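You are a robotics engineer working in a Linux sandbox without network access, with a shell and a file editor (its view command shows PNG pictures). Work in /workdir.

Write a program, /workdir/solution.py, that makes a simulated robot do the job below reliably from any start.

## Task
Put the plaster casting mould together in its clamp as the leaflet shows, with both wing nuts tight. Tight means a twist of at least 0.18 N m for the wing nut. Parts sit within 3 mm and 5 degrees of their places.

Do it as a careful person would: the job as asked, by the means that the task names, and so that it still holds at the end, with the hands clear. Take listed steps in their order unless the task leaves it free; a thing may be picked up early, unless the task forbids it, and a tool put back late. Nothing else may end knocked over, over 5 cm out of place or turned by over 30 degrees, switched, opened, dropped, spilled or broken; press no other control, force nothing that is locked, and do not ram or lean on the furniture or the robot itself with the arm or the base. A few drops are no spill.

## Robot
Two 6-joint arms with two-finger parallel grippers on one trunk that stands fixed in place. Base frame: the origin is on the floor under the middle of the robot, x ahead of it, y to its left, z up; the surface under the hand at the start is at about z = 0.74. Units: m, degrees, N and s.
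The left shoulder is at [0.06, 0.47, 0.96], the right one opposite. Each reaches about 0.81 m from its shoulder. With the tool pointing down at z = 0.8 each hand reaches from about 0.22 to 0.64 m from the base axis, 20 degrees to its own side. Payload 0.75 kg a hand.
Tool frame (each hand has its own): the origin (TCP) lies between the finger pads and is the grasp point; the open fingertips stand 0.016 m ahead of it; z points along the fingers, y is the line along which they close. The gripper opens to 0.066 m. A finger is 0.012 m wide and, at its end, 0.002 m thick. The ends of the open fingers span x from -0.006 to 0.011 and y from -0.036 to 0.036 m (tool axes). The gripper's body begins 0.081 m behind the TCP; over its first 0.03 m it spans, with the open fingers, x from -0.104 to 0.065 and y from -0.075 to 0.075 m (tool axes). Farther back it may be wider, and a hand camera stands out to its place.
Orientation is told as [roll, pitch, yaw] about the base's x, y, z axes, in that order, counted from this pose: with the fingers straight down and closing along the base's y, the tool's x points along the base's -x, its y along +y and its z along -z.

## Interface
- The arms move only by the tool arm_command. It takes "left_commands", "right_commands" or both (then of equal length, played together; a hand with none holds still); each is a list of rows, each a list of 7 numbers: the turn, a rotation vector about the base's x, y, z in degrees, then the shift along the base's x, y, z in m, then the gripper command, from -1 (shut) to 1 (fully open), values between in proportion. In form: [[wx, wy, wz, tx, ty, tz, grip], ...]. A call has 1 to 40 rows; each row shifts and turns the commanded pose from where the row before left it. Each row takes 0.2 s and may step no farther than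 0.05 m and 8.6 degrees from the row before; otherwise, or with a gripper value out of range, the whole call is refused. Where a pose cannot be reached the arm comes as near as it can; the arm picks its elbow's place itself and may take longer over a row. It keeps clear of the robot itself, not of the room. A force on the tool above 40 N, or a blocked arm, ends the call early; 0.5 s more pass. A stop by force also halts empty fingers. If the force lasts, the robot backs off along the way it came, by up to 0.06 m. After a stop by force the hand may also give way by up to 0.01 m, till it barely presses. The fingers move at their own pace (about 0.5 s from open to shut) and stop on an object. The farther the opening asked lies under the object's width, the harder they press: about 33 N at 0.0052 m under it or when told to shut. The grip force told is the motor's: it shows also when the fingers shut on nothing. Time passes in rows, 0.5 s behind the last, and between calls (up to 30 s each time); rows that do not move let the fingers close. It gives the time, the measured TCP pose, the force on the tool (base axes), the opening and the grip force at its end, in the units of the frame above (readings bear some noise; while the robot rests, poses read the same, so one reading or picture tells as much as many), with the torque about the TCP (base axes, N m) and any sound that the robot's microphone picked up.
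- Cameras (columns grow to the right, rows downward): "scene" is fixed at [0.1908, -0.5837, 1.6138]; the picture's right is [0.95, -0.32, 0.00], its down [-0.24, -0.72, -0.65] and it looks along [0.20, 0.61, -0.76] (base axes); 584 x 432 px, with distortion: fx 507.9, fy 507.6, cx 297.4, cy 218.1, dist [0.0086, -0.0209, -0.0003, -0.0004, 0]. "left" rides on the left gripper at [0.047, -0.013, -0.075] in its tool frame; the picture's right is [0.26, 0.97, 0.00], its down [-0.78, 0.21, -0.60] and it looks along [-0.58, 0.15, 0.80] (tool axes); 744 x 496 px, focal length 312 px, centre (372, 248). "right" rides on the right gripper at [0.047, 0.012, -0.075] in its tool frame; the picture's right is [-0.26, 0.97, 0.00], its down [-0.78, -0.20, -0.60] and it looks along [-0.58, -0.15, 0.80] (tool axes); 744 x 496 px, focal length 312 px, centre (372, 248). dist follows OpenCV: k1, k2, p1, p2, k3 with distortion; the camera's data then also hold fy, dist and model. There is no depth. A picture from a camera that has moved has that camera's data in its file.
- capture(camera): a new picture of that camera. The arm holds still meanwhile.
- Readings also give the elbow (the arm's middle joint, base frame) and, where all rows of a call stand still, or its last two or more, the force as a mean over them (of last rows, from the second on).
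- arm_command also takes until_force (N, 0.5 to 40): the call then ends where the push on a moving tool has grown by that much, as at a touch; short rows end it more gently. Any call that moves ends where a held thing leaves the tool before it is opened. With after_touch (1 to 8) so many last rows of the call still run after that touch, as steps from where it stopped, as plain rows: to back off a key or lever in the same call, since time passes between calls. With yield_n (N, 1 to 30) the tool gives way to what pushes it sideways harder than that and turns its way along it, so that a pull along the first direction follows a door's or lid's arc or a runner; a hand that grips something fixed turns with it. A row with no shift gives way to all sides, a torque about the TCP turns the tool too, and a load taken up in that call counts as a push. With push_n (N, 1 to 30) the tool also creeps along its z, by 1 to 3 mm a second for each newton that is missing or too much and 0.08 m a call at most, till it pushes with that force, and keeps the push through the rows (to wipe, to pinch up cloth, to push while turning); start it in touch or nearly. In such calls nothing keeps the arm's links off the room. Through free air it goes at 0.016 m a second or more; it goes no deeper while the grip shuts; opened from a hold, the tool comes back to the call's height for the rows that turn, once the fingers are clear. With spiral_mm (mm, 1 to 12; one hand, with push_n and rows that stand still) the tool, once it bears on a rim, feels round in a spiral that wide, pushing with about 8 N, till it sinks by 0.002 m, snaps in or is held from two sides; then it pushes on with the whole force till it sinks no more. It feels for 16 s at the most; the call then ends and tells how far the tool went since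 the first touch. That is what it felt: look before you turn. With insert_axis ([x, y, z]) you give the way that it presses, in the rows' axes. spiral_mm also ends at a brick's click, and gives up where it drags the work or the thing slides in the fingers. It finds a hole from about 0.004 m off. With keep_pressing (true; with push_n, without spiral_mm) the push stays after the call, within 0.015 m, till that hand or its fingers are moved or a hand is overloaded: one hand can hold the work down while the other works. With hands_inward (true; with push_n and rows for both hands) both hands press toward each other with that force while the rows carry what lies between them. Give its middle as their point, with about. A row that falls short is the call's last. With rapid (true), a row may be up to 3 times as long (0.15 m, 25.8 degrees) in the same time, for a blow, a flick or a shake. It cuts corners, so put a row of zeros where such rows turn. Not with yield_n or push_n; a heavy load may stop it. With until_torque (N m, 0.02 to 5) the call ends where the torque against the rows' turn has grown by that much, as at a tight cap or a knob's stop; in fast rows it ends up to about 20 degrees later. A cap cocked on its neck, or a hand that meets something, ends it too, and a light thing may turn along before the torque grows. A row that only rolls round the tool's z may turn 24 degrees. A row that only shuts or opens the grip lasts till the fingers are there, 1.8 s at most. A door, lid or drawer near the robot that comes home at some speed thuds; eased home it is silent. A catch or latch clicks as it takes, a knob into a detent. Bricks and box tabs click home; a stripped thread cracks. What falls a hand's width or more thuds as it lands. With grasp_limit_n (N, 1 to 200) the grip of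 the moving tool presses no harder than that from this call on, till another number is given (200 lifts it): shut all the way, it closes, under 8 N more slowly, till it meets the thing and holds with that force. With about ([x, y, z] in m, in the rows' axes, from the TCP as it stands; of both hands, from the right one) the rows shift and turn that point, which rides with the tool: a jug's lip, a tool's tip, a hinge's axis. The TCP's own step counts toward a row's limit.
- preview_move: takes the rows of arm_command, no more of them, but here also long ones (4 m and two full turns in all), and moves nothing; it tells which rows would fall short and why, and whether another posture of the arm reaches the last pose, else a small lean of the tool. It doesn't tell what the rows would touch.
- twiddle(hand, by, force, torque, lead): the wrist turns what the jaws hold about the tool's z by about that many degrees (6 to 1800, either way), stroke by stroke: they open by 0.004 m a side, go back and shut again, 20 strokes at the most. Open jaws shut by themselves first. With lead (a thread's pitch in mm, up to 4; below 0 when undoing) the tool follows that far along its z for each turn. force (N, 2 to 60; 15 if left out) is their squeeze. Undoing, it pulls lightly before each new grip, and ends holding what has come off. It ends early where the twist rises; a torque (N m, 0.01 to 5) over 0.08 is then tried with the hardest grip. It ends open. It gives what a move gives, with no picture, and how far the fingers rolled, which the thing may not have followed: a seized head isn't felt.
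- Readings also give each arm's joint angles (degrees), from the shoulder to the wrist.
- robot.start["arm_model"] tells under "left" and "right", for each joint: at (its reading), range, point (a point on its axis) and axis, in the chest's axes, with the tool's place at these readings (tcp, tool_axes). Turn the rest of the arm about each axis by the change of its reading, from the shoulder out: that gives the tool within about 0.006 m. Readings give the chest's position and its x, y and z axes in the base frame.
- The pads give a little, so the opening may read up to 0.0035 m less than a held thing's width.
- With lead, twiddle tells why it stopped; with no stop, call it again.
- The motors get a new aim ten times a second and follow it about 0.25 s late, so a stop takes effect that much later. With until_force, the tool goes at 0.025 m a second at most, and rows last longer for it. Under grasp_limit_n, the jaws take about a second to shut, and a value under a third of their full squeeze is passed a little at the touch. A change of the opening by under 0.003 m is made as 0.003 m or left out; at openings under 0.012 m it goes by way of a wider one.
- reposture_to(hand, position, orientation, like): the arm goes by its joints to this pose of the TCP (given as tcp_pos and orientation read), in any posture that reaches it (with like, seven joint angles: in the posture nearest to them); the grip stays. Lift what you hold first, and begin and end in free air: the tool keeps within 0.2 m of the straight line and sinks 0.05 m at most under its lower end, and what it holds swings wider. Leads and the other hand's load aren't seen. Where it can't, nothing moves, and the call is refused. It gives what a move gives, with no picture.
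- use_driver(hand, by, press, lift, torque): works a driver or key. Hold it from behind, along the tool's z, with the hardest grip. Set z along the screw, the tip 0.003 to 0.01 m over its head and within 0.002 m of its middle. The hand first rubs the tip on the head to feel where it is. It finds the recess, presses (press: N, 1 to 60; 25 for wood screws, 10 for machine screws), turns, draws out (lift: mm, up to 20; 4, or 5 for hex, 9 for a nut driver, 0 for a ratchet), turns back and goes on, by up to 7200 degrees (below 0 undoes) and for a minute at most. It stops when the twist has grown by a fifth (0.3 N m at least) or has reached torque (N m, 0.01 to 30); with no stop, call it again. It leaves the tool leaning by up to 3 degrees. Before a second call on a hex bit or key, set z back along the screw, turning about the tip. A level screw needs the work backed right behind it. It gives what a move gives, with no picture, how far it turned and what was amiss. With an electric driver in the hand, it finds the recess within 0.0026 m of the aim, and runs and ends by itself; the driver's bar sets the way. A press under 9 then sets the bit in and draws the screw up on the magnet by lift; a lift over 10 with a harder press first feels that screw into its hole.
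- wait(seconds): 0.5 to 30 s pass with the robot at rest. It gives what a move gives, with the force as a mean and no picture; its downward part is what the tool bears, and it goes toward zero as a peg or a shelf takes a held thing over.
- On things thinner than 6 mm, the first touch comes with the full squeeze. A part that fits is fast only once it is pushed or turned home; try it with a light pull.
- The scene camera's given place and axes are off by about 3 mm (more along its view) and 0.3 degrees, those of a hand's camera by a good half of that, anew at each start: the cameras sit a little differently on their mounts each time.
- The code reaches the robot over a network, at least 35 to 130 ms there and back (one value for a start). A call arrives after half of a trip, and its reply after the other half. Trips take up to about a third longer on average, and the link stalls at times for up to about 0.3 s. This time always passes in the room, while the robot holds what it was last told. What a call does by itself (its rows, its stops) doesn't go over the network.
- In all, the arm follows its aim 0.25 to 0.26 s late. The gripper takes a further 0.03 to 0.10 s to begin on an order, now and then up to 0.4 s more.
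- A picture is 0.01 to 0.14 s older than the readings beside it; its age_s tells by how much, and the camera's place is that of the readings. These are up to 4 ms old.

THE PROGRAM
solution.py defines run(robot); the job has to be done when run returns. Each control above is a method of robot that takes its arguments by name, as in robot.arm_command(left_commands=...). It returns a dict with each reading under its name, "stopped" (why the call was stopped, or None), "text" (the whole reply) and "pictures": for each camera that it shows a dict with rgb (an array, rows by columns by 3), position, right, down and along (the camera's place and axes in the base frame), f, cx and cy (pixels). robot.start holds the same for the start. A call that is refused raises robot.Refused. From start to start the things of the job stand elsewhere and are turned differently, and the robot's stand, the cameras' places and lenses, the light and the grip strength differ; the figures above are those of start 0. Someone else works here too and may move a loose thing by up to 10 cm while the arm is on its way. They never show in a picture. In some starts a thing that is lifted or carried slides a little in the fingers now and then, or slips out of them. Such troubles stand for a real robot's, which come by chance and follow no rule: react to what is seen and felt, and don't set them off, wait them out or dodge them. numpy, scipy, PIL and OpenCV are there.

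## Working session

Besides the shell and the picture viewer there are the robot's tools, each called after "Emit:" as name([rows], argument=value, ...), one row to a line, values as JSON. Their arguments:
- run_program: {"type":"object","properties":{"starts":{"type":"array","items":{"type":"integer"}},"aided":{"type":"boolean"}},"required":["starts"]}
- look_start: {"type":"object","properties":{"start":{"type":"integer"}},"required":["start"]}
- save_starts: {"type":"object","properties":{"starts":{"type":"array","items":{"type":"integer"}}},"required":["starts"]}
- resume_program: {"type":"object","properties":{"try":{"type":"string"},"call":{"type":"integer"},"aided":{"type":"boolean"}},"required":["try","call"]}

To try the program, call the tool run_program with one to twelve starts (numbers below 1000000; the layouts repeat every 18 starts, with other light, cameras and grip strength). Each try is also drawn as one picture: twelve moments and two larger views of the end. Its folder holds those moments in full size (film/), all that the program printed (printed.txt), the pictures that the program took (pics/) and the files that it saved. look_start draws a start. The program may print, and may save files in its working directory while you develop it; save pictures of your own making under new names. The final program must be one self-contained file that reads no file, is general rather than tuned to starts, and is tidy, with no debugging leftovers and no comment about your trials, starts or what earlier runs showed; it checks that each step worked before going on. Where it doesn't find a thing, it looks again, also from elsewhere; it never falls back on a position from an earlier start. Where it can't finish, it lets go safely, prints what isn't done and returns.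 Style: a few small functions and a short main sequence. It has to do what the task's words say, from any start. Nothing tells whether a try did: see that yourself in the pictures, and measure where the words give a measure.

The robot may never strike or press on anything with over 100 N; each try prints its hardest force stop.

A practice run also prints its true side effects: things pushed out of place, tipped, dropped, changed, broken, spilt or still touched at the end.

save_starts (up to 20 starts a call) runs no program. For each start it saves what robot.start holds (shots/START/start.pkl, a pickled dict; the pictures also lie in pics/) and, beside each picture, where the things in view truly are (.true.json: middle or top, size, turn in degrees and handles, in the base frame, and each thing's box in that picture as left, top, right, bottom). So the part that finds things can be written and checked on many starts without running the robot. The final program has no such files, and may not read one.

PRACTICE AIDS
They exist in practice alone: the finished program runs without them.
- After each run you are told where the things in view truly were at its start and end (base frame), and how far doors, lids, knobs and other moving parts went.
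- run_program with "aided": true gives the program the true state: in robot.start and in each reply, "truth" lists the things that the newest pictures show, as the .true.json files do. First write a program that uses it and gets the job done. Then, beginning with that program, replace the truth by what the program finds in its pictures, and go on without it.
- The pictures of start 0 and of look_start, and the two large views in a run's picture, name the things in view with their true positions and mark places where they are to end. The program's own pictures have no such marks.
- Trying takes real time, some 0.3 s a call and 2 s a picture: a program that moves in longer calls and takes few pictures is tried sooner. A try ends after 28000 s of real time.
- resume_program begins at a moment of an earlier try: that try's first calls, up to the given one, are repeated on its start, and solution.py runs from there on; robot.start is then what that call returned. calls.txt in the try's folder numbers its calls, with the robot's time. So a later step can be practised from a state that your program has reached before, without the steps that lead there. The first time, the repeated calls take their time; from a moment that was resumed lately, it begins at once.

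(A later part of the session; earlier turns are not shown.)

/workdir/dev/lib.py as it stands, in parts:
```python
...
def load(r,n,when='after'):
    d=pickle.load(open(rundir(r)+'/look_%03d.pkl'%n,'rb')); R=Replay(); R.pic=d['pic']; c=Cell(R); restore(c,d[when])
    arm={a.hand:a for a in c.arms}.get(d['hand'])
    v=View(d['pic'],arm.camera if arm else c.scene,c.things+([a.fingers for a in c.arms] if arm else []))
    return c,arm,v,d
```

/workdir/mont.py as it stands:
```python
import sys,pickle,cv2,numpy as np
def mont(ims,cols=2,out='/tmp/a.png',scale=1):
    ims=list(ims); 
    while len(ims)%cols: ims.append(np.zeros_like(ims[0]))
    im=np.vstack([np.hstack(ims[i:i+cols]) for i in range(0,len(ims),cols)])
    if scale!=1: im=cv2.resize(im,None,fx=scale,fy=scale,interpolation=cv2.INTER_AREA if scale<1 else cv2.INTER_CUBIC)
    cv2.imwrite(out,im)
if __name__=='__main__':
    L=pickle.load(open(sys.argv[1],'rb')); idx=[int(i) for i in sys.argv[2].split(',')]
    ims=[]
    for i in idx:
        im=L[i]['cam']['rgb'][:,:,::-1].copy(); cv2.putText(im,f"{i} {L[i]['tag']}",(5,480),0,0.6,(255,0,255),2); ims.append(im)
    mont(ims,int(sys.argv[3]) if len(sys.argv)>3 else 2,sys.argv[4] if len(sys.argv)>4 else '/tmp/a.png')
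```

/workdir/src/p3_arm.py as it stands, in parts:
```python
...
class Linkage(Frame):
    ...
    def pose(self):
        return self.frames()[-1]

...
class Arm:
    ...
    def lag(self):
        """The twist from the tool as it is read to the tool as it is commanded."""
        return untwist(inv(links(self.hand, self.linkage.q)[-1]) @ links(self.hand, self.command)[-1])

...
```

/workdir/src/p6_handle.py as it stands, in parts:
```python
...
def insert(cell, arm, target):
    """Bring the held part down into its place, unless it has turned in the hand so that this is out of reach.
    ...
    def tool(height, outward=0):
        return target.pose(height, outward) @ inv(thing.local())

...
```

```bash
cd /workdir; cat src/p7_nuts.py src/p8_main.py; cat dev/tail.py dev/full.py; cat dev/lib.py dev/ev.py dev/lg.sh dev/t7.py dev/ed.py dev/show.py
```

```text
# ---------------------------------------------------------------- the wing nuts

PITCH, PUSHING, PRISED, PASSING, SINK = 1.25, 22, 26, 52, 9
PIVOT = np.array([[0, 0, TIP[2]]])
LAST_ROLL, BACKLASH = 165, 35
NEARLY_DOWN, SNUG, TIGHT = 1.5, 0.3, 0.5


class Spanner:
    """Turns a wing nut by pushing on its wings with both fingertips, which works with a tilted hand too."""

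    def __init__(self, cell, nut):
        self.cell, self.nut = cell, nut
        for self.tilt, self.arm in product(range(4, 50, 3), cell.arms):
            if np.isfinite(strain(self.arm, self.pose(), self.pose(raised=True))):
                break
        else:
            raise Trouble(f"the {nut.seat.name} is out of reach")
        cell.park(but=self.arm)
        self.arm.opening = PASSING
        cell.travel(self.arm, self.pose(raised=True))
        self.look()

    def look(self):
        """See where the nut is; it may have turned by any angle."""
        view, nut = self.cell.look(self.arm), self.nut
        if nut.score is not None and nut.score < 0.7:
            measure_from([view], nut, [nut.local() @ turn("z", a) for a in range(0, 180, 15)], PLAY["nut"])
            if nut.score < 0.2:
                raise Trouble(f"the {nut.seat.name} is not to be seen on its rod")

    def pose(self, roll=0, raised=False):
        point = self.nut.pose()[:3, 3] + [0, 0, 6 + self.tilt / 12 + raised * (20 + 0.4 * self.tilt)]
        return (shift(*point) @ turn("z", bearing(point - SHOULDER[self.arm.hand])) @ turn("y", -self.tilt) @ DOWN
                @ turn("z", roll) @ shift(*-PIVOT[0]))

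    def roll(self):
        return SIGNS[self.arm.hand][5] * self.arm.linkage.q[5]

    def roll_to(self, roll, **options):
        goal = np.r_[self.arm.command[:5], SIGNS[self.arm.hand][5] * roll]
        self.arm.send(self.arm.rows(goal, 1), **options)

    def torque(self):
        return -self.arm.tool.pose()[:3, 2] @ self.arm.reply[self.arm.hand + "_torque"]

    def gap(self):
        """How high the nut stands above the bar."""
        return self.nut.local()[2, 3] - BAR_Z - BAR_HEIGHT

    def engage(self):
        """Set the fingertips between the wings; gives the roll at which they will meet them."""
        wings = bearing(inv(self.pose())[:3, :3] @ self.nut.pose()[:3, 1]) - 90
        first = (wings + 90 + LAST_ROLL - 5) % 180 - LAST_ROLL + 5
        self.roll_to(first)
        self.arm.settle(self.pose(first), PIVOT, 1.3)
        self.arm.grip(PUSHING)
        return first + BACKLASH

    def release(self, met):
        """Rise clear of the wings and see where the nut has got to."""
        turned = max(0, self.roll() - met)
        self.nut.put(self.nut.local() @ turn("z", -turned) @ shift(z=-PITCH * turned / 360), PLAY["nut"], self.cell.clamp)
        self.arm.opening = PASSING
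        self.arm.slide(self.pose(self.roll() - 8, raised=True))
        self.arm.synchronise()
        self.look()

    def run_down(self):
        """Spin the nut down till it almost touches the bar; any further, it would tip the bar."""
        for _ in range(24):
            if self.gap() < NEARLY_DOWN + 0.15:
                return
            met = self.engage()
            self.roll_to(min(LAST_ROLL, met + 360 * (self.gap() - NEARLY_DOWN) / PITCH), until_torque=SNUG)
            self.release(met)
        raise Trouble(f"the {self.nut.seat.name} does not run down its thread")

    def tighten(self, torque):
        """Turn in small steps till the nut holds out against a torque. The fingertips rest on the bar, or they would ride up."""
        for _ in range(16):
            met, held = self.engage(), False
            self.arm.slide(shift(z=-SINK) @ self.arm.tool.pose())
            for roll in np.arange(met - 5, LAST_ROLL, 10):
                self.roll_to(roll, until_torque=2 * TIGHT)
                stopped = self.arm.reply["stopped"] or ""
                held = self.torque() > torque or "torque" in stopped or self.arm.width > PRISED
                if held or stopped:
                    break
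            self.release(met)
            if held and self.gap() < NEARLY_DOWN:
                return
        raise Trouble(f"the {self.nut.seat.name} does not get tight")


def fasten(cell):
    """Run both nuts down, then tighten them in turn, so that the bar stays level; gives whether that worked."""
    left, right = (seated(cell, step) for step in STEPS[-2:])
    try:
        for nut in (left, right):
            Spanner(cell, nut).run_down()
        for nut, torque in ((right, SNUG), (left, TIGHT), (right, TIGHT), (left, TIGHT)):
            Spanner(cell, nut).tighten(torque)
    except Trouble as trouble:
        print(f"Trying again, since {trouble}.")
        if gone(cell, nut):
            nut.lose()
        return False
    return True


# ---------------------------------------------------------------- the job

def withdraw(cell):
    """Put down whatever is held and take both hands out of the way."""
    for action in (set_down, Cell.park):
        try:
            action(cell)
        except Trouble as trouble:
            print(f"While withdrawing, {trouble}.")


def run(robot):
    cell = Cell(robot)
    try:
        cell.survey()
        fetch_early(cell)
        for _ in range(4):
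            assemble(cell)
            if fasten(cell):
                break
        else:
            raise Trouble("the wing nuts do not get tight")
        print("The mould is together and both wing nuts are tight.")
    except Trouble as trouble:
        missing = [step.name for step in undone(cell)]
        print(f"Stopped: {trouble}. Not done: {', '.join(missing + ['tightening'])}.")
    withdraw(cell)

# ======== development only
import pickle, time, os, sys, traceback
np.set_printoptions(linewidth=200, suppress=True, precision=1)
DBG = dict(n=0, calls=0, cell=None, t0=time.time(), truth=None)
def frames_of(c): return c.things + [f for a in c.arms for f in (a.linkage, a.tool, a.fingers, a.camera)] + [c.scene]
def snapshot(c):
    F = frames_of(c); ix = lambda f: None if f is None else F.index(f)
    enc = lambda v: ('frame', ix(v)) if isinstance(v, Frame) else ('step', v.name) if isinstance(v, Step) else v
    keep = lambda o, skip: {k: enc(v) for k, v in vars(o).items() if k not in skip and k != 'failures'}
    return dict(mean=c.belief.mean.copy(), cov=c.belief.cov.copy(), frames=[keep(f, ('belief', 'shape')) for f in F],
                arms=[keep(a, ('robot', 'reply', 'view')) for a in c.arms])
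def restore(c, s):
    F = frames_of(c); dec = lambda v: F[v[1]] if isinstance(v, tuple) and len(v) == 2 and isinstance(v[0], str) and v[0] == 'frame' else next(x for x in STEPS if v[1].startswith(x.name)) if isinstance(v, tuple) and len(v) == 2 and isinstance(v[0], str) and v[0] == 'step' else v
    c.belief.mean, c.belief.cov = s['mean'].copy(), s['cov'].copy()
    for o, d in list(zip(F, s['frames'])) + list(zip(c.arms, s['arms'])): vars(o).update({k: dec(v) for k, v in d.items()})
    for a in c.arms: a.fingers.shape = fingers(round(a.width, 1))
def say(*a): print('[%d %.0fs]' % (DBG['calls'], DBG.get('time', 0)), *a, flush=True)
def mark(name):
    pickle.dump(snapshot(DBG['cell']), open('mark_%d.pkl' % DBG['calls'], 'wb')); say('MARK', name)
class Spy:
    def __init__(s, r): s.r, s.start, s.Refused = r, r.start, getattr(r, 'Refused', Exception)
    def __getattr__(s, name):
        def call(**k):
            DBG['calls'] += 1; out = getattr(s.r, name)(**k)
            if 'time_s' in out: DBG['time'] = out['time_s']
            if out.get('truth'): DBG['truth'] = out['truth']
            if name == 'capture': DBG['pic'] = out['pictures'][k['camera']]
            else:
                if out.get('stopped'): say('STOPPED', out['stopped'])
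                for l in out['text'].split('\n'):
                    if any(w in l.lower() for w in ('sound', 'short', 'heard')): say('TEXT', l[:200])
            return out
        return call
_look = Cell.look
def look_dbg(self, arm=None, seek=()):
    before = snapshot(self); t = time.process_time()
    pre = arm and arm.camera.pose()
    view = _look(self, arm, seek); DBG['n'] += 1
    pickle.dump(dict(pic=DBG['pic'], before=before, after=snapshot(self), hand=arm and arm.hand, seek=list(seek), truth=DBG['truth']), open('look_%03d.pkl' % DBG['n'], 'wb'))
    say('look', DBG['n'], arm.hand if arm else 'scene', ' '.join('%s%s' % (t.kind[:2], '?' if t.lost else '') + ('%.0f' % (t.score * 100) if t.score is not None else '') for t in self.things if t.score is not None or t.lost),
        '' if not arm else 'jump %s' % untwist(inv(pre) @ arm.camera.pose()), '%.1fs' % (time.process_time() - t))
    return view
Cell.look = look_dbg
def start_cell(robot, resume=None, calls=0):
    robot = Spy(robot); DBG['calls'] = calls
    if resume: robot.start = pickle.load(open('/workdir/shots/0/start.pkl', 'rb'))
    c = DBG['cell'] = Cell(robot)
    if resume:
        restore(c, pickle.load(open(resume, 'rb')))
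        for a in c.arms: a.reply = robot.r.start
    return c
def trace(owner, name, show):
    f = owner[name] if isinstance(owner, dict) else getattr(owner, name)
    def g(*a, **k):
        c0 = DBG['calls']; t = time.process_time(); out = f(*a, **k)
        try: msg = show(out, DBG['calls'] - c0, time.process_time() - t, *a, **k)
        except Exception as e: msg = 'trace error %r' % e
        if msg: say(msg)
        return out
    if isinstance(owner, dict): owner[name] = g
    else: setattr(owner, name, g)
def gdesc(g): return 't%d s%d l%d w%d' % (g.tilt, g.slant, g.lean, g.width)
G_ = globals()
trace(G_, 'plan', lambda m, n, t, *a: 'NO PLAN' if not m else 'PLAN %s at %s %s %s cost %.1f %s margin %d %.1fs' % (m.thing.kind, m.thing.middle(), m.arm.hand, gdesc(m.grasp), m.cost, 'seat' if m.targets[0].step else 'SPOT', a[0].margin, t))
trace(G_, 'pick', lambda ok, n, t, c, m: 'PICK %s %s %s w %.1f' % (m.thing.kind, m.arm.hand, gdesc(m.grasp), m.arm.width) + (' in hand %s score %.2f' % (untwist(m.thing.local() @ m.grasp.pose), m.thing.score or -1)))
trace(Arm, 'settle', lambda o, n, t, a, goal, pts, tol: '  settle %d calls miss %s max %.1f q %s' % (n, (a.miss(goal, pts) / LEVEL).mean(0), norm(a.miss(goal, pts), axis=1).max(), a.linkage.q.round()))
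def held(ok, n, t, c, a, watched=False, poses=()):
    th = a.load; T = DBG.get('target'); tr = [np.array(x['centre']) * 1000 - [0, 0, 740] - th.middle() for x in DBG['truth'] or [] if th.kind in x['name']]
    return '  held w %.1f sc %s %s' % (a.width, th.score, untwist(th.local() @ DOWN)) + (' off %s rot %s' % (offsets(th, T.pose()).mean(0), untwist(th.pose() @ inv(T.pose()))[3:]) if T else '') + (' err %s' % -min(tr, key=norm) if tr else '')
trace(G_, 'check_hold', held)
def truth_of(*names): return [(round(x['centre'][2] * 1000 - 740), x['yaw'], x['tilt']) for x in DBG['truth'] or [] if any(n in x['name'] for n in names)]
trace(Spanner, '__init__', lambda o, n, t, s, c, nut: 'SPANNER %s %s tilt %d gap %.2f' % (nut.seat.name, s.arm.hand, s.tilt, s.gap()))
trace(Spanner, 'release', lambda o, n, t, s, met: 'REL met %.0f gap %.2f yaw %.0f %s' % (met, s.gap(), bearing(s.nut.local()[:, 0]) % 180, truth_of('nut', 'bar')))
trace(Spanner, 'roll_to', lambda o, n, t, s, *a, **k: s.arm.width < 40 and 'roll %.0f T %.2f w %.1f lag %s' % (s.roll(), s.torque(), s.arm.width, (s.arm.command - s.arm.linkage.q).round(1)))
def truth_near(th):
    m=th.middle(); L=[x for x in DBG['truth'] or [] if th.kind in x['name']]
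    if not L: return None
    x=min(L,key=lambda x:norm(np.array(x['centre'][:2])*1000-m[:2]))
    return (np.array(x['centre'])*1000-[0,0,740]).round().tolist(), x['yaw'], x['tilt']
def lie(c,th):
    P=th.pose(); m=th.middle(); S=SHOULDER[c.nearest_arm(m).hand]
    return '%s%s at %s %s r %.0f dir %.0f'%(th.kind,' LOST'*bool(th.lost),m.round(),'up' if not tipped(P) else 'back' if P[2,1]<0 else 'ridge',norm((m-S)[:2]),(bearing(-P[:3,2] if tipped(P) else P[:3,1])-bearing(m-S))%360)
_rescue=rescue
def rescue(c,th):
    say('RESCUE',lie(c,th)); ok=_rescue(c,th); say('RESCUED',ok,'' if th.anchor is None else lie(c,th)); mark('rescued'); return ok
trace(G_,'roll_up',lambda o,n,t,c,th,b:'ROLL %s cost %.1f opening %d tool z %s'%(b.arm.hand,b.cost,b.opening,(b.path[0][:3,2]*100).round()))
trace(G_,'shove',lambda o,n,t,c,th,b:'SHOVE %s cost %.1f %s -> %s tilt %.0f'%(b.arm.hand,b.cost,carry(b.path[0],TIP).round(),carry(b.path[-1],TIP).round(),np.degrees(np.arccos(min(1,-b.path[0][2,2])))))
trace(G_,'shoving',lambda o,n,t,c,th,now:'shoving now %.1f %.0fs'%(now,t))
_place = place
def place(cell, arm, target):
    DBG['target'] = target; th = arm.load; say('PLACE', th.kind, target.step.name if target.step else 'spot', untwist(target.local), 'cost %.1f' % target.cost); _place(cell, arm, target)
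    if arm.load: say('RETARGET'); return
    say('PLACED', th.kind, 'off', untwist(inv(target.pose()) @ th.pose()), 'score %.2f' % (th.score or -1), 'UNSEATED' * bool(target.step and not th.seat)); mark('placed'); DBG['target'] = None
_send0 = Arm.send
def send_dbg(self, rows, **o):
    cmd = self.command.copy(); ok = _send0(self, rows, **o)
    if not ok and not self.reply['stopped'] and 'push_n' not in o: say('TEXT astray', cmd, self.linkage.q, np.array(self.reply[self.hand + '_joint angles']), len(rows))
    return ok
Arm.send = send_dbg
_run = run
trace(Cell, '__init__', lambda o, n, t, c, r: DBG.update(cell=c))
trace(Cell, 'survey', lambda o, n, t, c: mark('surveyed'))
trace(Spanner, 'run_down', lambda o, n, t, s: mark('down'))
def run(robot):
    try: _run(Spy(robot))
    except Exception: print(traceback.format_exc())
    mark('end'); say('real %.0f cpu %.0f' % (time.time() - DBG['t0'], time.process_time()))
_run2 = run
def run(robot):
    _run2(robot); print(' ' * 2500)
import sys,os,glob,pickle,json,time
os.environ.setdefault('OMP_NUM_THREADS','1'); os.environ.setdefault('OPENBLAS_NUM_THREADS','1')
for f in sorted(glob.glob('/workdir/src/p*.py')): exec(compile(open(f).read(),f,'exec'))
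np.set_printoptions(linewidth=200,suppress=True,precision=2)
sys.path.insert(0,'/workdir')
from mont import mont
def draw(view,z=1,things=None):
    im=cv2.resize(np.ascontiguousarray(view.rgb[:,:,::-1]).astype(np.uint8),None,fx=z,fy=z,interpolation=cv2.INTER_CUBIC)
    for t in things or view.known():
        o=Outline(view,t,2000); off,sure=o.match(1.5)
        for p,a,b in zip(o.pixels,off,sure): cv2.circle(im,tuple(((p+.5)*z-.5).round().astype(int)),1 if z>1 else 0,(255,0,0) if abs(a)<1.5 and b>.15 else (0,0,255),-1)
    return im
def truths(s):
    out={}
    for f in sorted(glob.glob(f'/workdir/shots/{s}/pics/*.true.json')):
        for x in json.load(open(f))['things']: out[(x['name'],tuple(x['centre']))]=x
    return [(x['name'].split()[-1],x['centre'][0]*1000,x['centre'][1]*1000,x['yaw']) for x in out.values()]
exec(compile(open('/workdir/dev/tail.py').read(),'tail.py','exec'))
if not os.environ.get("LOUD"): say=lambda *a:0
def rundir(r):
    r=str(r).split('.'); return glob.glob('/workdir/runs/%03d_start%s'%(int(r[0]),r[1] if len(r)>1 else '*'))[0]
class Replay:
    Refused=KeyError
    def __init__(s): s.start=pickle.load(open('/workdir/shots/0/start.pkl','rb')); s.pic=None
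    def capture(s,camera): return {'pictures':{camera:s.pic}}
def load(r,n,when='after'):
    d=pickle.load(open(rundir(r)+'/look_%03d.pkl'%n,'rb')); R=Replay(); R.pic=d['pic']; c=Cell(R); restore(c,d[when])
    arm={a.hand:a for a in c.arms}.get(d['hand'])
    v=View(d['pic'],arm.camera if arm else c.scene,c.things+([a.fingers for a in c.arms] if arm else []))
    return c,arm,v,d
import sys,glob,re
# compact events per run: ev.py RUN[.START]
r=sys.argv[1].split('.')
for d in sorted(glob.glob('/workdir/runs/%03d_start%s'%(int(r[0]),r[1] if len(r)>1 else '*'))):
    try: L=open(d+'/printed.txt').read().split('\n')
    except OSError: continue
    out=[]; hs=[]; rel=0; last=''
    for l in L:
        m=re.match(r'\[(\d+) (\d+)s\] +(.*)',l)
        if not m:
            if l.strip() and not l.strip().startswith(('~','^')): out.append('\n  !! '+l.strip()[:150]+'\n ')
            continue
        t=re.sub(r'\s+',' ',m[3]).replace('[ ','[').replace(' ]',']')
        if t.startswith('look'): last=t.split()[1]
        elif t.startswith('PICK'): p=t.split(); hs=[]; out.append('| %s#%s %s %s %s'%(m[1],last,p[1],p[2][0],'/'.join(x for x in p[3:7] if x not in('s0','l0'))))
        elif t.startswith('held'):
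            o=re.search(r'off \[(.*?)\]',t)
            if o: hs.append('%.0f'%float(o[1].split()[2]))
        elif t.startswith('PLACED'): out.append('(%s)%s'%(','.join(hs[2:]),' UNSEATED'*('UNSEATED' in t))); hs=[]
        elif t.startswith('PLACE'): out.append('*' if 'spot' in t else ''); hs=[]
        elif t.startswith('STOPPED') and 'left the tool' not in t: out.append('[%s STOP %s]'%(m[1],re.sub(r'STOPPED stopped in row \d+ |; the comm.*|the |\(.*?\)','',t)[:60]))
        elif t.startswith('TEXT'): out.append('[%s %s]'%(m[1],t[5:70]))
        elif t.startswith('SPANNER'): p=t.split(); out.append('| %s %s-nut %s t%s g%s:'%(m[1],p[1][0],p[4][0],p[6],p[8]))
        elif t.startswith('REL'): out.append(t.split()[4][:-1])
        elif t.split()[0] in ('DROP','RESCUE','RESCUED','ROLL','SHOVE','NO'): out.append('\n     %s#%s %s'%(m[1],last,t))
        elif t.startswith('MARK surv'): out.append('survey %s'%m[1])
        elif t.startswith('real'): out.append(t)
    print('==',d.split('/')[-1],' '.join(x for x in out if x))
#!/bin/bash
# lg.sh RUN.START from to [exclude regex]
d=$(printf '/workdir/runs/%03d_start%s' ${1%.*} ${1#*.})
awk -F'[][ ]' -v a=$2 -v b=$3 '/^\[/{n=$2} n>=a && n<=b' $d/printed.txt | sed 's/sc \(0...\)[0-9]*/sc \1/; s/  */ /g; s/jump.*//; s/\[ /[/g; s/ le[0-9][0-9]*//; s/^\[\([0-9]*\) [0-9]*s\]/\1/' | cut -c1-170 | grep -vE "${4:-MARK}"
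from lib import *
import os
OFF={'side':180,'bar':90,'nut':90}
if not os.path.exists('/tmp/fixed.pkl'):
    out={}
    for s in range(18):
        st=pickle.load(open(f'/workdir/shots/{s}/start.pkl','rb')); pic=st['pictures']['scene']; B=Belief()
        cam=Frame(B).put(camera_pose(pic),loose(3,.3)); things=[Thing(B,k) for k in ('clamp','leaflet')]; v=View(pic,cam,things)
        for t in things: search(v,[t])
        out[s]=[None if t.anchor is None else t.pose() for t in things]
    pickle.dump(out,open('/tmp/fixed.pkl','wb'))
FIX=pickle.load(open('/tmp/fixed.pkl','rb'))
def virtual(s):
    c=Cell(Replay())
    for t,T in zip(c.things,FIX[s]):
        if T is not None: t.put(T,FIRM); t.lost=False
    for k,x,y,a in truths(s):
        t=next(t for t in c.things if t.kind==k and t.lost); t.put(shift(x,y)@turn('z',a+OFF.get(k,0))@shift(*-t.shape.centre[:2]),FIRM); t.lost=False
    return c
FIX[15][0]=shift(535,100); FIX[1][0]=shift(580,50)
def desc(g): return 't%d'%abs(g.tilt)+('/s%d'%g.slant if g.slant else '')+('/l%d'%g.lean if g.lean else '')+('/hub' if g.width in (18,10) else '')+('/hi' if g.at[2,3]>57.9 and g.cost-(g.tilt/30)**2-abs(g.slant)/4-abs(g.lean)/3>1 else '')
if __name__=='__main__':
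  say=lambda *a:0
  for s in map(int,sys.argv[1:]):
    c=virtual(s); C=c.clamp.pose(); out=[]; t0=time.time()
    def carry_out(c,m):
        end=best_target(c,m.arm,m.thing,m.grasp.pose,m.grasp.width,m.targets)[1]; out.append('EARLY %s %s %.0f %s'%(m.thing.kind,m.arm.hand[0],m.cost,desc(m.grasp))); m.thing.put(end.pose(),FIRM)
    import lib; lib.carry_out=carry_out; fetch_early(c)
    for step in STEPS:
        for k in range(3):
            cand=[t for t in c.things if t.kind==step.kind and not t.seat]; places=seats(c,step)
            m=plan(c,cand,places)
            if not m: t=cand[0]; out.append(t.kind.upper()+'-FAIL'+str(t.middle().round())); t.put(step.pose,FIRM,places[0].base).seat=step; break
            t=m.thing; end=best_target(c,m.arm,t,m.grasp.pose,m.grasp.width,m.targets)[1]
            out.append('%s%s %s %.0f %s'%(t.kind[0],'' if end.step else '*',m.arm.hand[0],m.cost,desc(m.grasp))+(' L%d'%(2*end.cost) if end.step and end.cost else '')+(' M%d'%c.margin if c.margin<5 else ''))
            if end.step: t.put(step.pose,FIRM,end.base).seat=step; break
            t.put(end.pose(),FIRM)
    print(s,C[:2,3].round(),' | '.join(out),'%.0fs'%(time.time()-t0),flush=True)
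def sub(p,*pairs):
    p='/workdir/'+p; s=open(p).read()
    for a,b in pairs:
        assert s.count(a)==1,(p,a,s.count(a)); s=s.replace(a,b)
    open(p,'w').write(s)
def cut(p,a,b,new):
    p='/workdir/'+p; s=open(p).read(); i=s.index(a); j=s.index(b,i) if b else len(s); open(p,'w').write(s[:i]+new+s[j:])
from lib import *
# show.py run n,n,n [cols] [zoom x0 y0 x1 y1] [raw]
a=sys.argv[1:]; raw='raw' in a; a=[x for x in a if x!='raw']; ims=[]
for n in a[1].split(','):
    r,n=n.split(':') if ':' in n else (a[0],n)
    c,arm,v,d=load(r,int(n)); z=int(a[3]) if len(a)>3 else 1
    im=cv2.resize(np.ascontiguousarray(v.rgb[:,:,::-1]).astype(np.uint8),None,fx=z,fy=z,interpolation=cv2.INTER_CUBIC) if raw else draw(v,z)
    im=cv2.copyMakeBorder(im,0,496*z-im.shape[0],0,744*z-im.shape[1],0)
    if len(a)>4: x0,y0,x1,y1=[int(k)*z for k in a[4:8]]; im=im[y0:y1,x0:x1].copy()
    cv2.putText(im,'%s:%s'%(r,n),(5,im.shape[0]-8),0,0.7,(255,0,255),2); ims.append(im)
mont(ims,int(a[2]) if len(a)>2 else 2)
```

```bash
cd /workdir/dev; python ev.py 61.95; ./lg.sh 61.95 125 200 | head -120
```

```text
== 061_start95 survey 25 | 37#10 foot l t-15/w42 (4,0) [67 astray [27.5 58.8 39.7 26.3 55.1 -58.8] [27.2 61.7 40.1 26.5 55.8] | 68#23 side r t-35/l-5/w16 [70 astray [30.3 56.7 38.2 24.7 61.1 -55.7] [30.2 59.3 38.6 24.4 61.2] [78 astray [38.7 52. 48.4 27. 54.6 -58.9] [38.3 54.9 48.3 26.7 54.9 -] (1) | 102#34 side l t-15/w16 (4,2) | 135#47 side r t-20/w16 [153 astray [50.6 46.4 57.2 -20.2 62. 60.1] [51. 48.5 58.8 -20. 61.7 6] (15,5,0,14,9,-0) | 200#72 side r t10/w16 * () [224 astray [65.4 41. 71. -2.7 33.4 9.3] [65.5 43.4 72.5 -2.9 32.8 9.4] | 225#78 side l t-30/w16 [233 astray [37.9 54.7 38.5 26.8 62.3 -55.3] [37.9 57.2 39.2 26.5 62.3] [250 astray [37.6 55.9 38.6 27.8 62.9 -55.7] [37.6 58.2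 39.8 27.7 62.6] (4,7,25,17,0) [277 astray [30.4 66. 37.1 53.5 48.8 103.1] [30.1 68.9 36.7 52.9 49.1 ] 
  !! Trying again, since the fingers did not get a good hold of the side.
  
  !! Trying again, since the fingers did not get a good hold of the side.
  
     303#104 RESCUE side at [727. 203. 49.] ridge r 718 dir 288 
     303#104 RESCUED False side at [727. 203. 49.] ridge r 718 dir 288 
  !! Stopped: the side is out of reach. Not done: front side, collar, bar, left wing nut, right wing nut, tightening.
  real 1546 cpu 425
128 look 45 right cl77 fo74 ba85 si90 si100 nu97 
129 settle 1 calls miss [-0.5 1.6 1.1] max 1.7 q [8. 41. 73. 20. 66. -90.]
130 look 46 right cl75 fo61 ba86 si92 si99 nu86 
132 settle 2 calls miss [-0.6 -0. 1. ] max 0.7 q [9. 43. 74. 22. 63. -91.]
135 look 47 right cl57 ba83 si97 nu95 
135 held w 16.2 sc 0.97 [23.6 36.4 66.4 31.5 -0.5 177.2] err [2.7 8.3 -0.2]
135 PICK side right t-20 s0 l0 w16 w 16.2 in hand [1.2 -0.2 -1.4 0.3 0.1 -0.1] score 0.97
135 PLACE side right side [0. 0. 14. 0. 0. 180.] cost 0.0
140 look 48 right cl69 si96 si72 si100 
141 look 49 left cl88 fo92 si90 si97 si77 si95 nu84 
141 held w 16.2 sc 0.77 [25.9 35.4 65. 35.2 -2.1 176.4] off [17.3 2. 69.6] rot [2.3 -2. -0.6] err [0.3 7.5 0.6]
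142 settle 1 calls miss [11. 4.6 26.2] max 15.6 q [51. 50. 58. -20. 62. 59.]
143 look 50 right cl58 fo47 si8 si46 nu88 
144 look 51 left cl89 fo90 si90 si52 si27 si81 nu80 nu74 
144 held w 18.9 sc 0.18 [25.9 35.4 65. 35.2 -2.1 176.4] off [-9.9 -9.8 -10.5] rot [-2.1 2.3 0.6] err [-3.7 7.5 -19.6]
145 settle 1 calls miss [9. 4.2 19.4] max 12.4 q [51. 49. 59. -20. 61. 60.]
147 look 52 right cl60 fo61 si9 si83 
148 look 53 left cl92 fo85 si93 si68 si34 si83 nu84 nu68 
148 held w 18.9 sc 0.54 [29.1 38.4 51.7 47.9 5.3 170.9] off [-2.7 1. 14.9] rot [4.4 8.5 2.6] err [-4.9 8.4 -11.6]
150 look 54 right cl64 fo55 si16 si44 
151 look 55 left cl92 fo83 si91 si50 si81 nu85 nu63 
151 held w 18.9 sc 0.50 [30.6 38.4 51.4 48.3 5.4 170.3] off [1.2 -0.3 5.4] rot [0.1 0.3 0.3] err [-4.2 8.7 -11.6]
153 TEXT astray [50.6 46.4 57.2 -20.2 62. 60.1] [51. 48.5 58.8 -20. 61.7 60.5] [50.9 48.6 0. 58.6 -19.9 61.9 60.3] 2
155 look 56 right fo59 si8 si64 nu88 
156 look 57 left cl90 fo83 si91 si39 si28 si85 nu84 nu61 
156 held w 18.9 sc 0.10 [30.6 38.4 51.5 48.3 5.4 170.3] off [-18.2 -9.8 0.2] rot [2.4 11.4 3.1] err [-5.8 8.9 -9.5]
158 settle 2 calls miss [2.7 3.3 8.4] max 5.4 q [55. 49. 61. -34. 61. 73.]
159 look 58 right fo21 si10 si13 si25 nu71 
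160 look 59 left cl88 fo88 si91 si41 si41 si81 nu85 nu69 
160 held w 18.9 sc 0.62 [21.9 40.9 47.9 42.6 10.6 173.6] off [2.5 -3.8 13.6] rot [3. -3.6 -0.9] err [-3.3 9.2 -7.5]
161 settle 1 calls miss [0.7 -2. -4.9] max 3.0 q [54. 51. 55. -31. 66. 68.]
163 look 60 right cl89 fo52 si30 si43 nu60 
164 look 61 left cl90 fo80 si90 si41 si34 si84 nu83 nu84 
164 held w 18.9 sc 0.55 [18.8 41. 44.3 36.9 12.9 172.7] off [6.2 -0.5 9.2] rot [0.9 -3.2 2.2] err [-1.3 7.8 -2.9]
166 look 62 right cl90 fo53 si44 si44 nu77 
167 look 63 left cl87 fo82 si92 si51 si82 nu83 nu80 
167 held w 18.9 sc 0.52 [22.1 41.9 51. 36.9 11.8 173.1] off [2.5 2.6 -0. ] rot [0.1 -0.6 -0.8] err [-1.6 7.7 -10. ]
170 look 64 right cl80 fo49 si94 si61 nu83 
171 look 65 left cl88 fo80 si92 si60 si84 nu83 nu80 
175 look 66 left cl92 fo68 si0 si100 si91 nu86 nu87 
180 look 67 right cl79 fo58 si0 si85 si100 
185 look 68 left cl83 fo61 si2 si85 si100 
190 look 69 right cl73 fo50 co73 ba98 si0 si93 si100 
190 PLACED side off [-0.4 -1. 0. 0. -0. -1.4] score 0.93 
190 PLAN side at [481.2 -406.9 35. ] right t10 s0 l0 w16 cost 11.1 SPOT margin 5 3.8s
194 look 70 right si100 si? 
195 settle 1 calls miss [-0.5 2. -0.4] max 2.1 q [14. 28. 96. -11. 63. -47.]
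196 look 71 right si97 si? 
197 settle 1 calls miss [-0.8 0.1 0.4] max 0.8 q [14. 30. 97. -12. 60. -47.]
200 look 72 right si88 si? 
200 held w 16.2 sc 0.88 [-6.1 -36.1 69.6 -0.4 -10.7 -0.6] err [3.4 5.9 -0.2]
200 PICK side right t10 s0 l0 w16 w 16.2 in hand [1.1 0.4 0.3 -0.3 -0.7 -0.7] score 0.88
200 PLACE side spot [293.9 -115.1 0. 0. 0. -60. ] cost 10.2
```

```bash
cd /workdir/dev; python ev.py 61.97; python ev.py 61.99 | cut -c1-2500
```

```text
== 061_start97 survey 34 | 47#13 foot l t25/w42 [56 astray [39.7 55. 48.2 -17.1 56.9 -130.] [39.4 57.3 49.2 -16.7 57.] [76 astray [39.3 55.1 48.2 -17. 57.3 -130.1] [39.5 57.6 49.1 -16.7 57] (9,4,6,18,8,-0) [98 astray [53.8 54.4 50.8 -28.4 40.8 47.8] [54. 57.3 50.6 -28. 41.4 ] 
  !! Trying again, since the fingers did not get a good hold of the side.
  [111 astray [52.6 57.8 42.7 -23.8 43.6 41.8] [52.7 60.9 43.6 -23.8 43.] | 112#37 side l t-40/w16 [114 astray [44. 44.8 40.1 -23.7 62.2 46.6] [44.2 47.8 40. -23.4 62.5 ] [116 astray [44.2 44.9 41.6 -24.2 60.8 47.1] [44.2 47.7 41.8 -23.5 60.] 
  !! Trying again, since the arm was stopped on its way.
  * () | 139#43 side l t35/w16 (3,1) 
     161#53 NO PLAN 
     161#53 RESCUE side at [433. -253. 35.] up r 432 dir 106 
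     172#55 SHOVE right cost 0.4 [394. -308. 8.] -> [463. -284. 8.] tilt 0 
     174#56 RESCUED True side at [438. -237. 35.] up r 444 dir 103 
     174#56 NO PLAN 
     174#56 RESCUE side at [438. -237. 35.] up r 444 dir 103 
     174#56 RESCUED False side at [438. -237. 35.] up r 444 dir 103 
     174#56 RESCUE side at [541. -306. 35.] up r 508 dir 137 
     174#56 RESCUED False side at [541. -306. 35.] up r 508 dir 137 
     174#56 RESCUE side at [523. -158. 35.] up r 559 dir 345 
     174#56 RESCUED False side at [523. -158. 35.] up r 559 dir 345 
  !! Stopped: the side is out of reach. Not done: left side, right side, front side, collar, bar, left wing nut, right wing nut, tightening.
  real 712 cpu 146
== 061_start99 survey 25 [35 astray [61.1 55. 48.3 -0.9 69.6 -4.4] [61.3 57.6 49.6 -1. 69.6 -4] | 36#10 foot r t-5/w42 (0) [68 astray [23.7 51.9 47.4 17. 69. -68.5] [23.5 54. 49.5 16.9 68.3 -6] | 69#21 side r t-20/w16 
  !! Trying again, since the side has slipped out of the hand.
  | 88#26 side r t-15/w16 (0) | 116#37 side r t15/w16 
  !! Trying again, since the side has slipped out of the hand.
  | 149#47 side r t30/w16 [152 astray [52.1 39.2 72.4 -29.5 48. -122.8] [52.8 37.1 71. -30.3 48.] [155 astray [51.9 39.2 72.4 -29. 48.2 -122.7] [52.5 37. 71. -30.1 48.5] 
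  !! Trying again, since the arm was stopped on its way.
  * () | 182#53 side r t-15/w16 [184 astray [49.2 49.4 48. -14.8 72.5 48.2] [53.5 50.7 49.3 -12.3 72.4] [187 astray [49.8 51.1 47.2 -15.3 72.9 48.6] [50.7 48.4 45. -15.9 72.8] 
  !! Trying again, since the arm was stopped on its way.
  * () | 210#59 side r t-15/w16 [212 astray [48.6 48.7 48.8 -13.8 72. 47.8] [53.1 49.9 49.7 -11.1 71.9] [215 astray [49.1 48.5 50.9 -13.7 70.4 47.9] [50.1 45.8 49.1 -14.1 70.] 
  !! Trying again, since the arm was stopped on its way.
  * () | 239#65 side l t0/w16 * () | 259#71 side l t0/w16 * () | 276#77 side l t0/w16 * () | 294#83 side l t0/w16 * () | 313#89 side l t0/w16 * () | 334#95 side l t0/w16 * () | 352#101 side l t0/w16 * () | 369#107 side l t0/w16 * () | 386#113 side l t0/w16 * () | 404#119 side l t0/w16 * () | 421#125 side l t0/w16 * () | 438#131 side l t0/w16 * () | 457#137 side l t0/w16 * () | 475#143 side l t0/w16 * () 
  !! Stopped: the left side could not be put in place. Not done: left side, right side, front side, collar, bar, left wing nut, right wing nut, tightening.
  real 1971 cpu 520
```

```bash
cd /workdir/runs/061_start95; sed -n 133,146p calls.txt | cut -c1-700; grep -n -E '^\[(13[5-9]|14[0-2]) ' printed.txt | cut -c1-250
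```

```text
133 252.1 s arm_command
134 253.5 s arm_command
135 253.6 s capture
136 261.0 s arm_command
137 264.2 s arm_command
138 265.1 s reposture_to
139 270.2 s arm_command
140 270.3 s capture
141 270.8 s capture
142 274.7 s arm_command
143 274.8 s capture
144 275.4 s capture
145 277.2 s arm_command
146 278.8 s arm_command
95:[135 254s] look 47 right cl57 le82 ba83 si97 nu95 jump [ 0.9  0.6  1.1 -0.1 -0.  -0. ] 0.4s
96:[135 254s]   held w 16.2 sc 0.9747817516326904 [ 23.6  36.4  66.4  31.5  -0.5 177.2] err [ 2.7  8.3 -0.2]
97:[135 254s] PICK side right t-20 s0 l0 w16 w 16.2 in hand [ 1.2 -0.2 -1.4  0.3  0.1 -0.1] score 0.97
98:[135 254s] PLACE side right side [  0.   0.  14.   0.   0. 180.] cost 0.0
99:[140 270s] look 48 right cl69 le82 si96 si72 si100 jump [ 0.9  2.1 -0.5 -0.1  0.4  0.6] 0.5s
100:[141 270s] look 49 left cl88 le82 fo92 si90 si97 si77 si95 nu84 jump [-0.  -0.1 -1.4  0.1 -0.7 -0. ] 0.8s
101:[141 270s]   held w 16.2 sc 0.7728816866874695 [ 25.9  35.4  65.   35.2  -2.1 176.4] off [17.3  2.  69.6] rot [ 2.3 -2.  -0.6] err [0.3 7.5 0.6]
102:[142 275s]   settle 1 calls miss [11.   4.6 26.2] max 15.6 q [ 51.  50.  58. -20.  62.  59.]
```

```bash
cd /workdir/dev; cat > /tmp/q.py <<'E'
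import sys; sys.path.insert(0,'/workdir/dev')
from lib import *
for n in (47,48,49,50):
    c,arm,v,d=load('61.95',n)
    for a in c.arms: print(n,a.hand,'q',a.linkage.q,'cmd',a.command,'lag',a.lag(),a.in_step, a.tool.pose()[:3,3])
E
python /tmp/q.py; python show.py 61.95 47,48,49,50,51,52 3
```

```text
47 left q [ 64.8 -21.6 104.9   0.3  94.6   0.2] cmd [ 65.  -22.8 105.9   0.4  94.3  -0.6] lag [ 4.5 -1.2 -0.1  0.2 -0.5  1. ] True [170.9 251.3 357.1]
47 right q [  9.1  41.6  73.6  20.8  65.9 -89.4] cmd [  9.2  39.7  71.8  21.2  66.2 -89.2] lag [-12.7 -10.8 -24.    3.1  -0.9  -0.9] True [ 563.8 -318.2   87.9]
48 left q [  61.3   25.3  113.7 -110.6   22.2  131.8] cmd [  60.9   25.1  113.5 -111.4   21.8  132.3] lag [-4.   1.  -0.   0.3 -0.3 -0.2] True [378.9  45.3 122.9]
48 right q [ 49.9  45.8  50.9 -19.4  66.7  57.4] cmd [ 50.   48.6  50.8 -18.7  67.1  57.3] lag [17.5 -2.4 24.9  1.9  2.4 -0.7] True [499.5 -31.1 170.1]
49 left q [  61.3   25.4  113.9 -111.5   21.9  132.3] cmd [  60.9   25.1  113.5 -111.4   21.8  132.3] lag [-5.7  2.  -0.1 -0.1 -0.5 -0.6] True [377.1  44.9 122.8]
49 right q [ 49.9  45.8  50.9 -19.4  66.7  57.4] cmd [ 50.   48.6  50.8 -18.7  67.1  57.3] lag [17.5 -2.4 24.9  1.9  2.4 -0.7] True [499.2 -30.8 170.3]
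50 left q [  61.3   25.4  113.9 -111.5   21.9  132.3] cmd [  60.9   25.1  113.5 -111.4   21.8  132.3] lag [-5.7  2.  -0.1 -0.1 -0.5 -0.6] True [377.   44.8 122.8]
50 right q [ 51.   49.8  57.8 -19.5  62.2  58.9] cmd [ 50.8  50.3  57.6 -19.5  62.1  59.4] lag [ 0.4 -0.8  4.   0.2  0.1  0.5] True [477.  -37.2  90.8]
```

View /tmp/a.png

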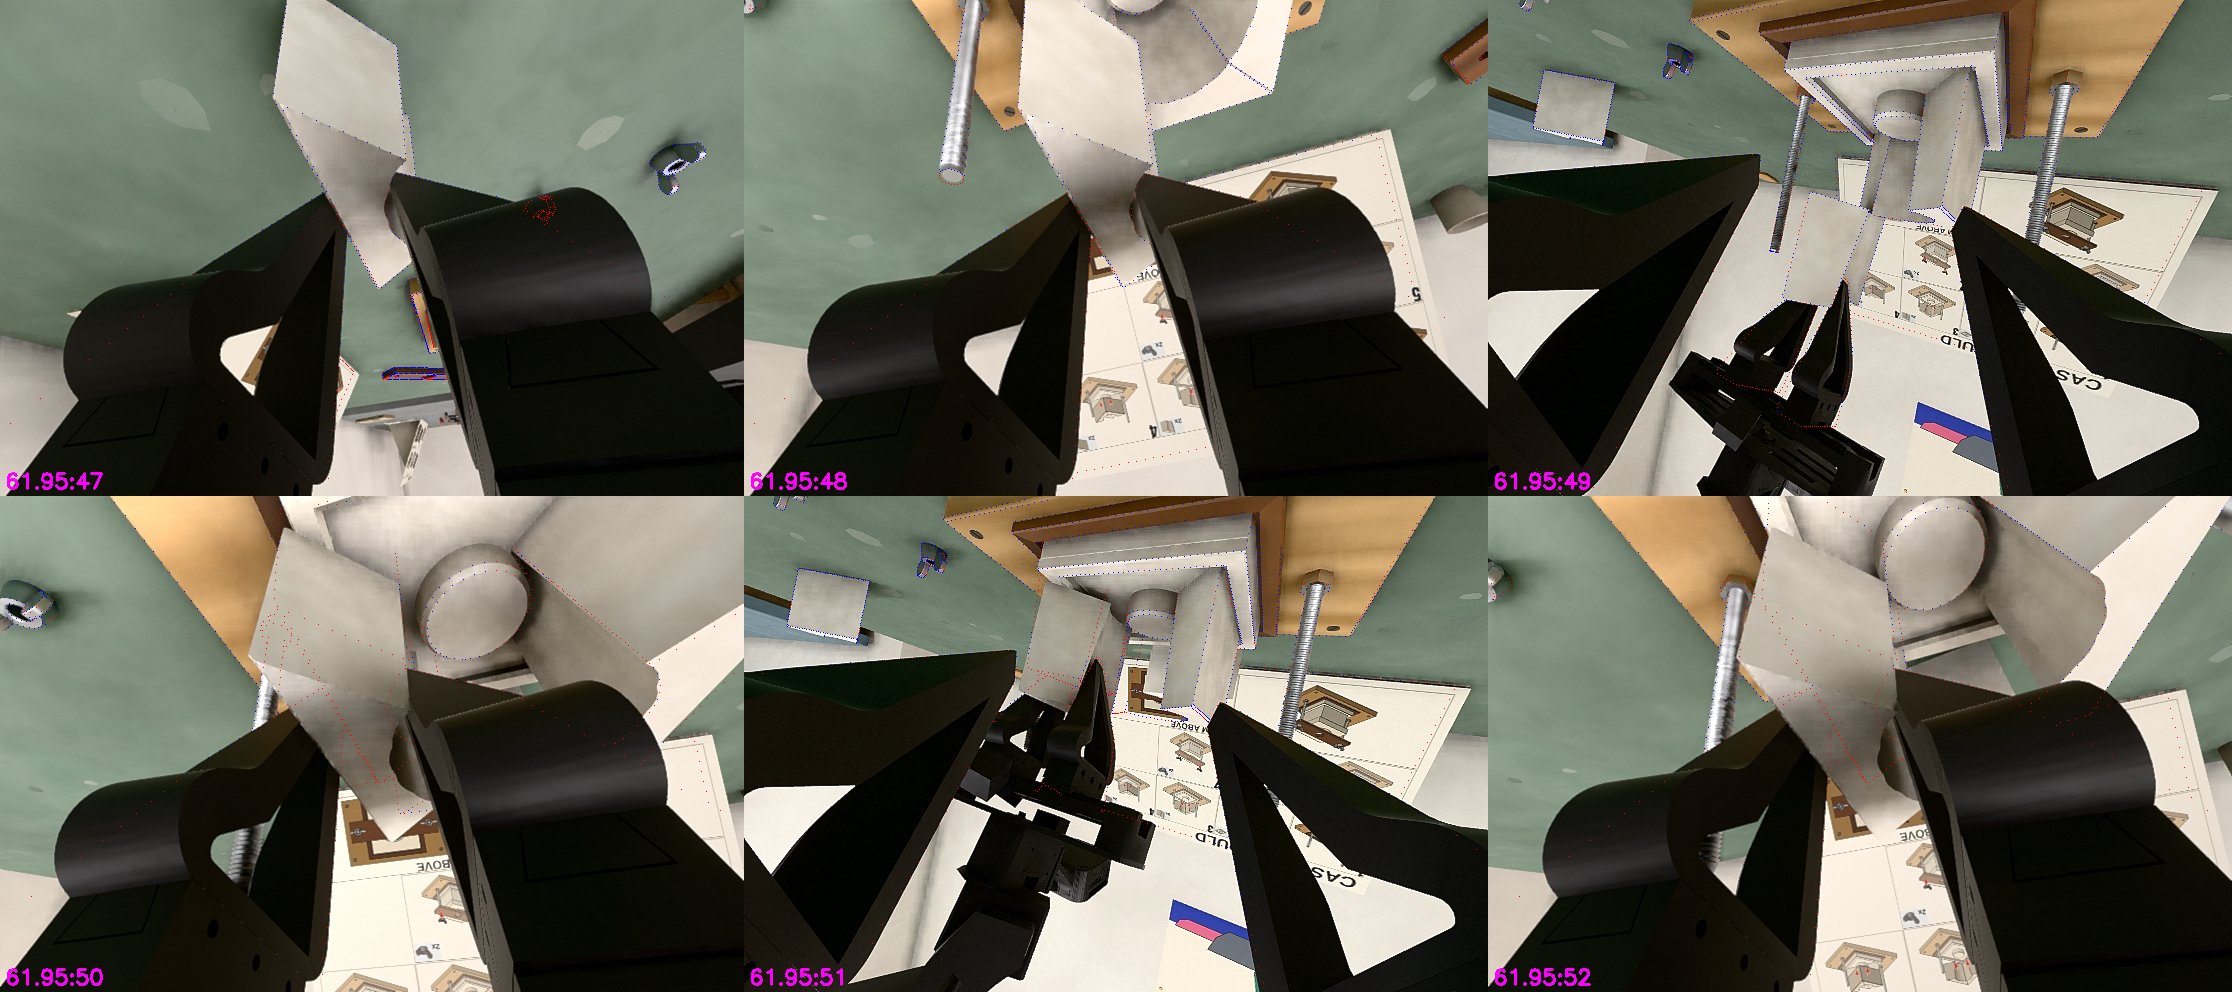

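```bash
cd /workdir/dev; cat > /tmp/q.py <<'E'
import sys,glob,pickle,numpy as np
np.set_printoptions(linewidth=200,suppress=True,precision=1)
for d in sorted(glob.glob('/workdir/runs/061_start*')):
    rows={0:[],1:[]}
    for f in sorted(glob.glob(d+'/look_*.pkl')):
        s=pickle.load(open(f,'rb'))
        if not s['hand']: continue
        k=int(s['hand']=='right'); a=s['after']['arms'][k]; q=s['after']['frames'][11+4*k]['q']
        if a['in_step']: rows[k].append(np.r_[int(f[-7:-4]),q[1],a['heading'][1],(a['command']-q)[:3],a['load'] is not None])
    for k in rows:
        R=np.array(rows[k]); R=R[R[:,1]>30] if len(R) else R
        if len(R):
            print(d[-2:],k,*['h%d n%d %s'%(h,(R[:,2]==h).sum(),np.percentile(R[R[:,2]==h,4],[0,10,50,90,100])) for h in (-1,1) if (R[:,2]==h).any()], 'big+:',R[R[:,4]>1.8][:,[0,4,6]].tolist()[:0], [(int(r[0]),round(r[4],1),int(r[6])) for r in R if r[4]>1.8])
E
python /tmp/q.py
```

```text
90 0 h-1 n25 [-2.6 -2.6 -2.2 -1.8 -0.7] h1 n40 [-1.3 -0.9 -0.5  1.1  1.6] big+: [] []
90 1 h-1 n16 [-2.8 -2.8 -2.3 -1.5 -0.8] h1 n30 [-1.4 -1.2 -0.9  0.   0.6] big+: [] []
91 0 h-1 n37 [-2.8 -2.5 -2.2 -1.8 -1.3] h1 n74 [-1.5 -1.  -0.7  0.8  1.5] big+: [] []
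91 1 h-1 n19 [-2.5 -2.1 -1.5 -0.8 -0.1] h1 n65 [-1.9 -0.8 -0.5  0.   1.6] big+: [] []
92 0 h-1 n34 [-2.7 -2.6 -2.2 -1.6 -0.5] h1 n31 [-1.7 -1.3 -0.6 -0.3  0.8] big+: [] []
92 1 h-1 n26 [-3.  -2.6 -1.9 -1.5 -1.2] h1 n30 [-1.4 -1.2 -0.5  0.1  0.3] big+: [] []
93 0 h-1 n22 [-2.4 -2.3 -2.1 -1.5 -1.2] h1 n59 [-1.1 -0.7 -0.4  1.6  2.2] big+: [] [(220, np.float64(2.2), 0), (222, np.float64(1.8), 0), (226, np.float64(1.8), 0), (227, np.float64(1.9), 0), (230, np.float64(2.2), 0)]
93 1 h-1 n35 [-3.3 -2.6 -2.2 -1.5 -1.2] h1 n78 [-1.8 -1.1 -0.6 -0.1  0.6] big+: [] []
94 0 h-1 n39 [-2.5 -2.4 -1.9 -1.3 -1. ] h1 n44 [-1.2 -1.  -0.6 -0.3  0. ] big+: [] []
94 1 h-1 n4 [-2.7 -2.5 -2.  -1.8 -1.7] h1 n51 [-1.4 -1.1 -0.8 -0.3  0.1] big+: [] []
95 0 h-1 n9 [-3.8 -3.4 -2.8 -2.1 -1.8] h1 n17 [-1.5 -0.9 -0.6 -0.4 -0.1] big+: [] []
95 1 h-1 n5 [-2.5 -2.4 -1.9 -1.2 -0.9] h1 n21 [-1.4 -0.9 -0.6  0.1  2.8] big+: [] [(48, np.float64(2.8), 1)]
96 0 h-1 n25 [-3.4 -2.8 -2.3 -1.6 -1.1] h1 n37 [-1.5 -1.1 -0.9 -0.6  0.1] big+: [] []
96 1 h-1 n19 [-2.7 -2.5 -2.1 -1.4 -1. ] h1 n41 [-1.1 -1.  -0.5 -0.2  0.1] big+: [] []
97 0 h-1 n6 [-2.4 -2.4 -2.2 -1.9 -1.6] h1 n14 [-1.3 -1.  -0.5 -0.1 -0. ] big+: [] []
97 1 h-1 n1 [-2.7 -2.7 -2.7 -2.7 -2.7] h1 n17 [-1.1 -1.  -0.9 -0.5 -0.4] big+: [] []
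98 0 h-1 n11 [-2.8 -2.7 -2.3 -1.7 -1.6] h1 n46 [-1.3 -0.9 -0.6 -0.3  0.1] big+: [] []
98 1 h-1 n24 [-2.8 -2.5 -2.1 -1.3 -1.1] h1 n48 [-1.7 -1.3 -0.8 -0.1  0.3] big+: [] []
99 0 h-1 n7 [-2.6 -2.4 -2.1 -2.  -2. ] h1 n42 [-1.  -0.8 -0.5 -0.3  0.2] big+: [] []
99 1 h-1 n12 [-3.1 -2.9 -2.5 -2.  -1.9] h1 n24 [-1.6 -1.3 -0.8 -0.6 -0.2] big+: [] []
```

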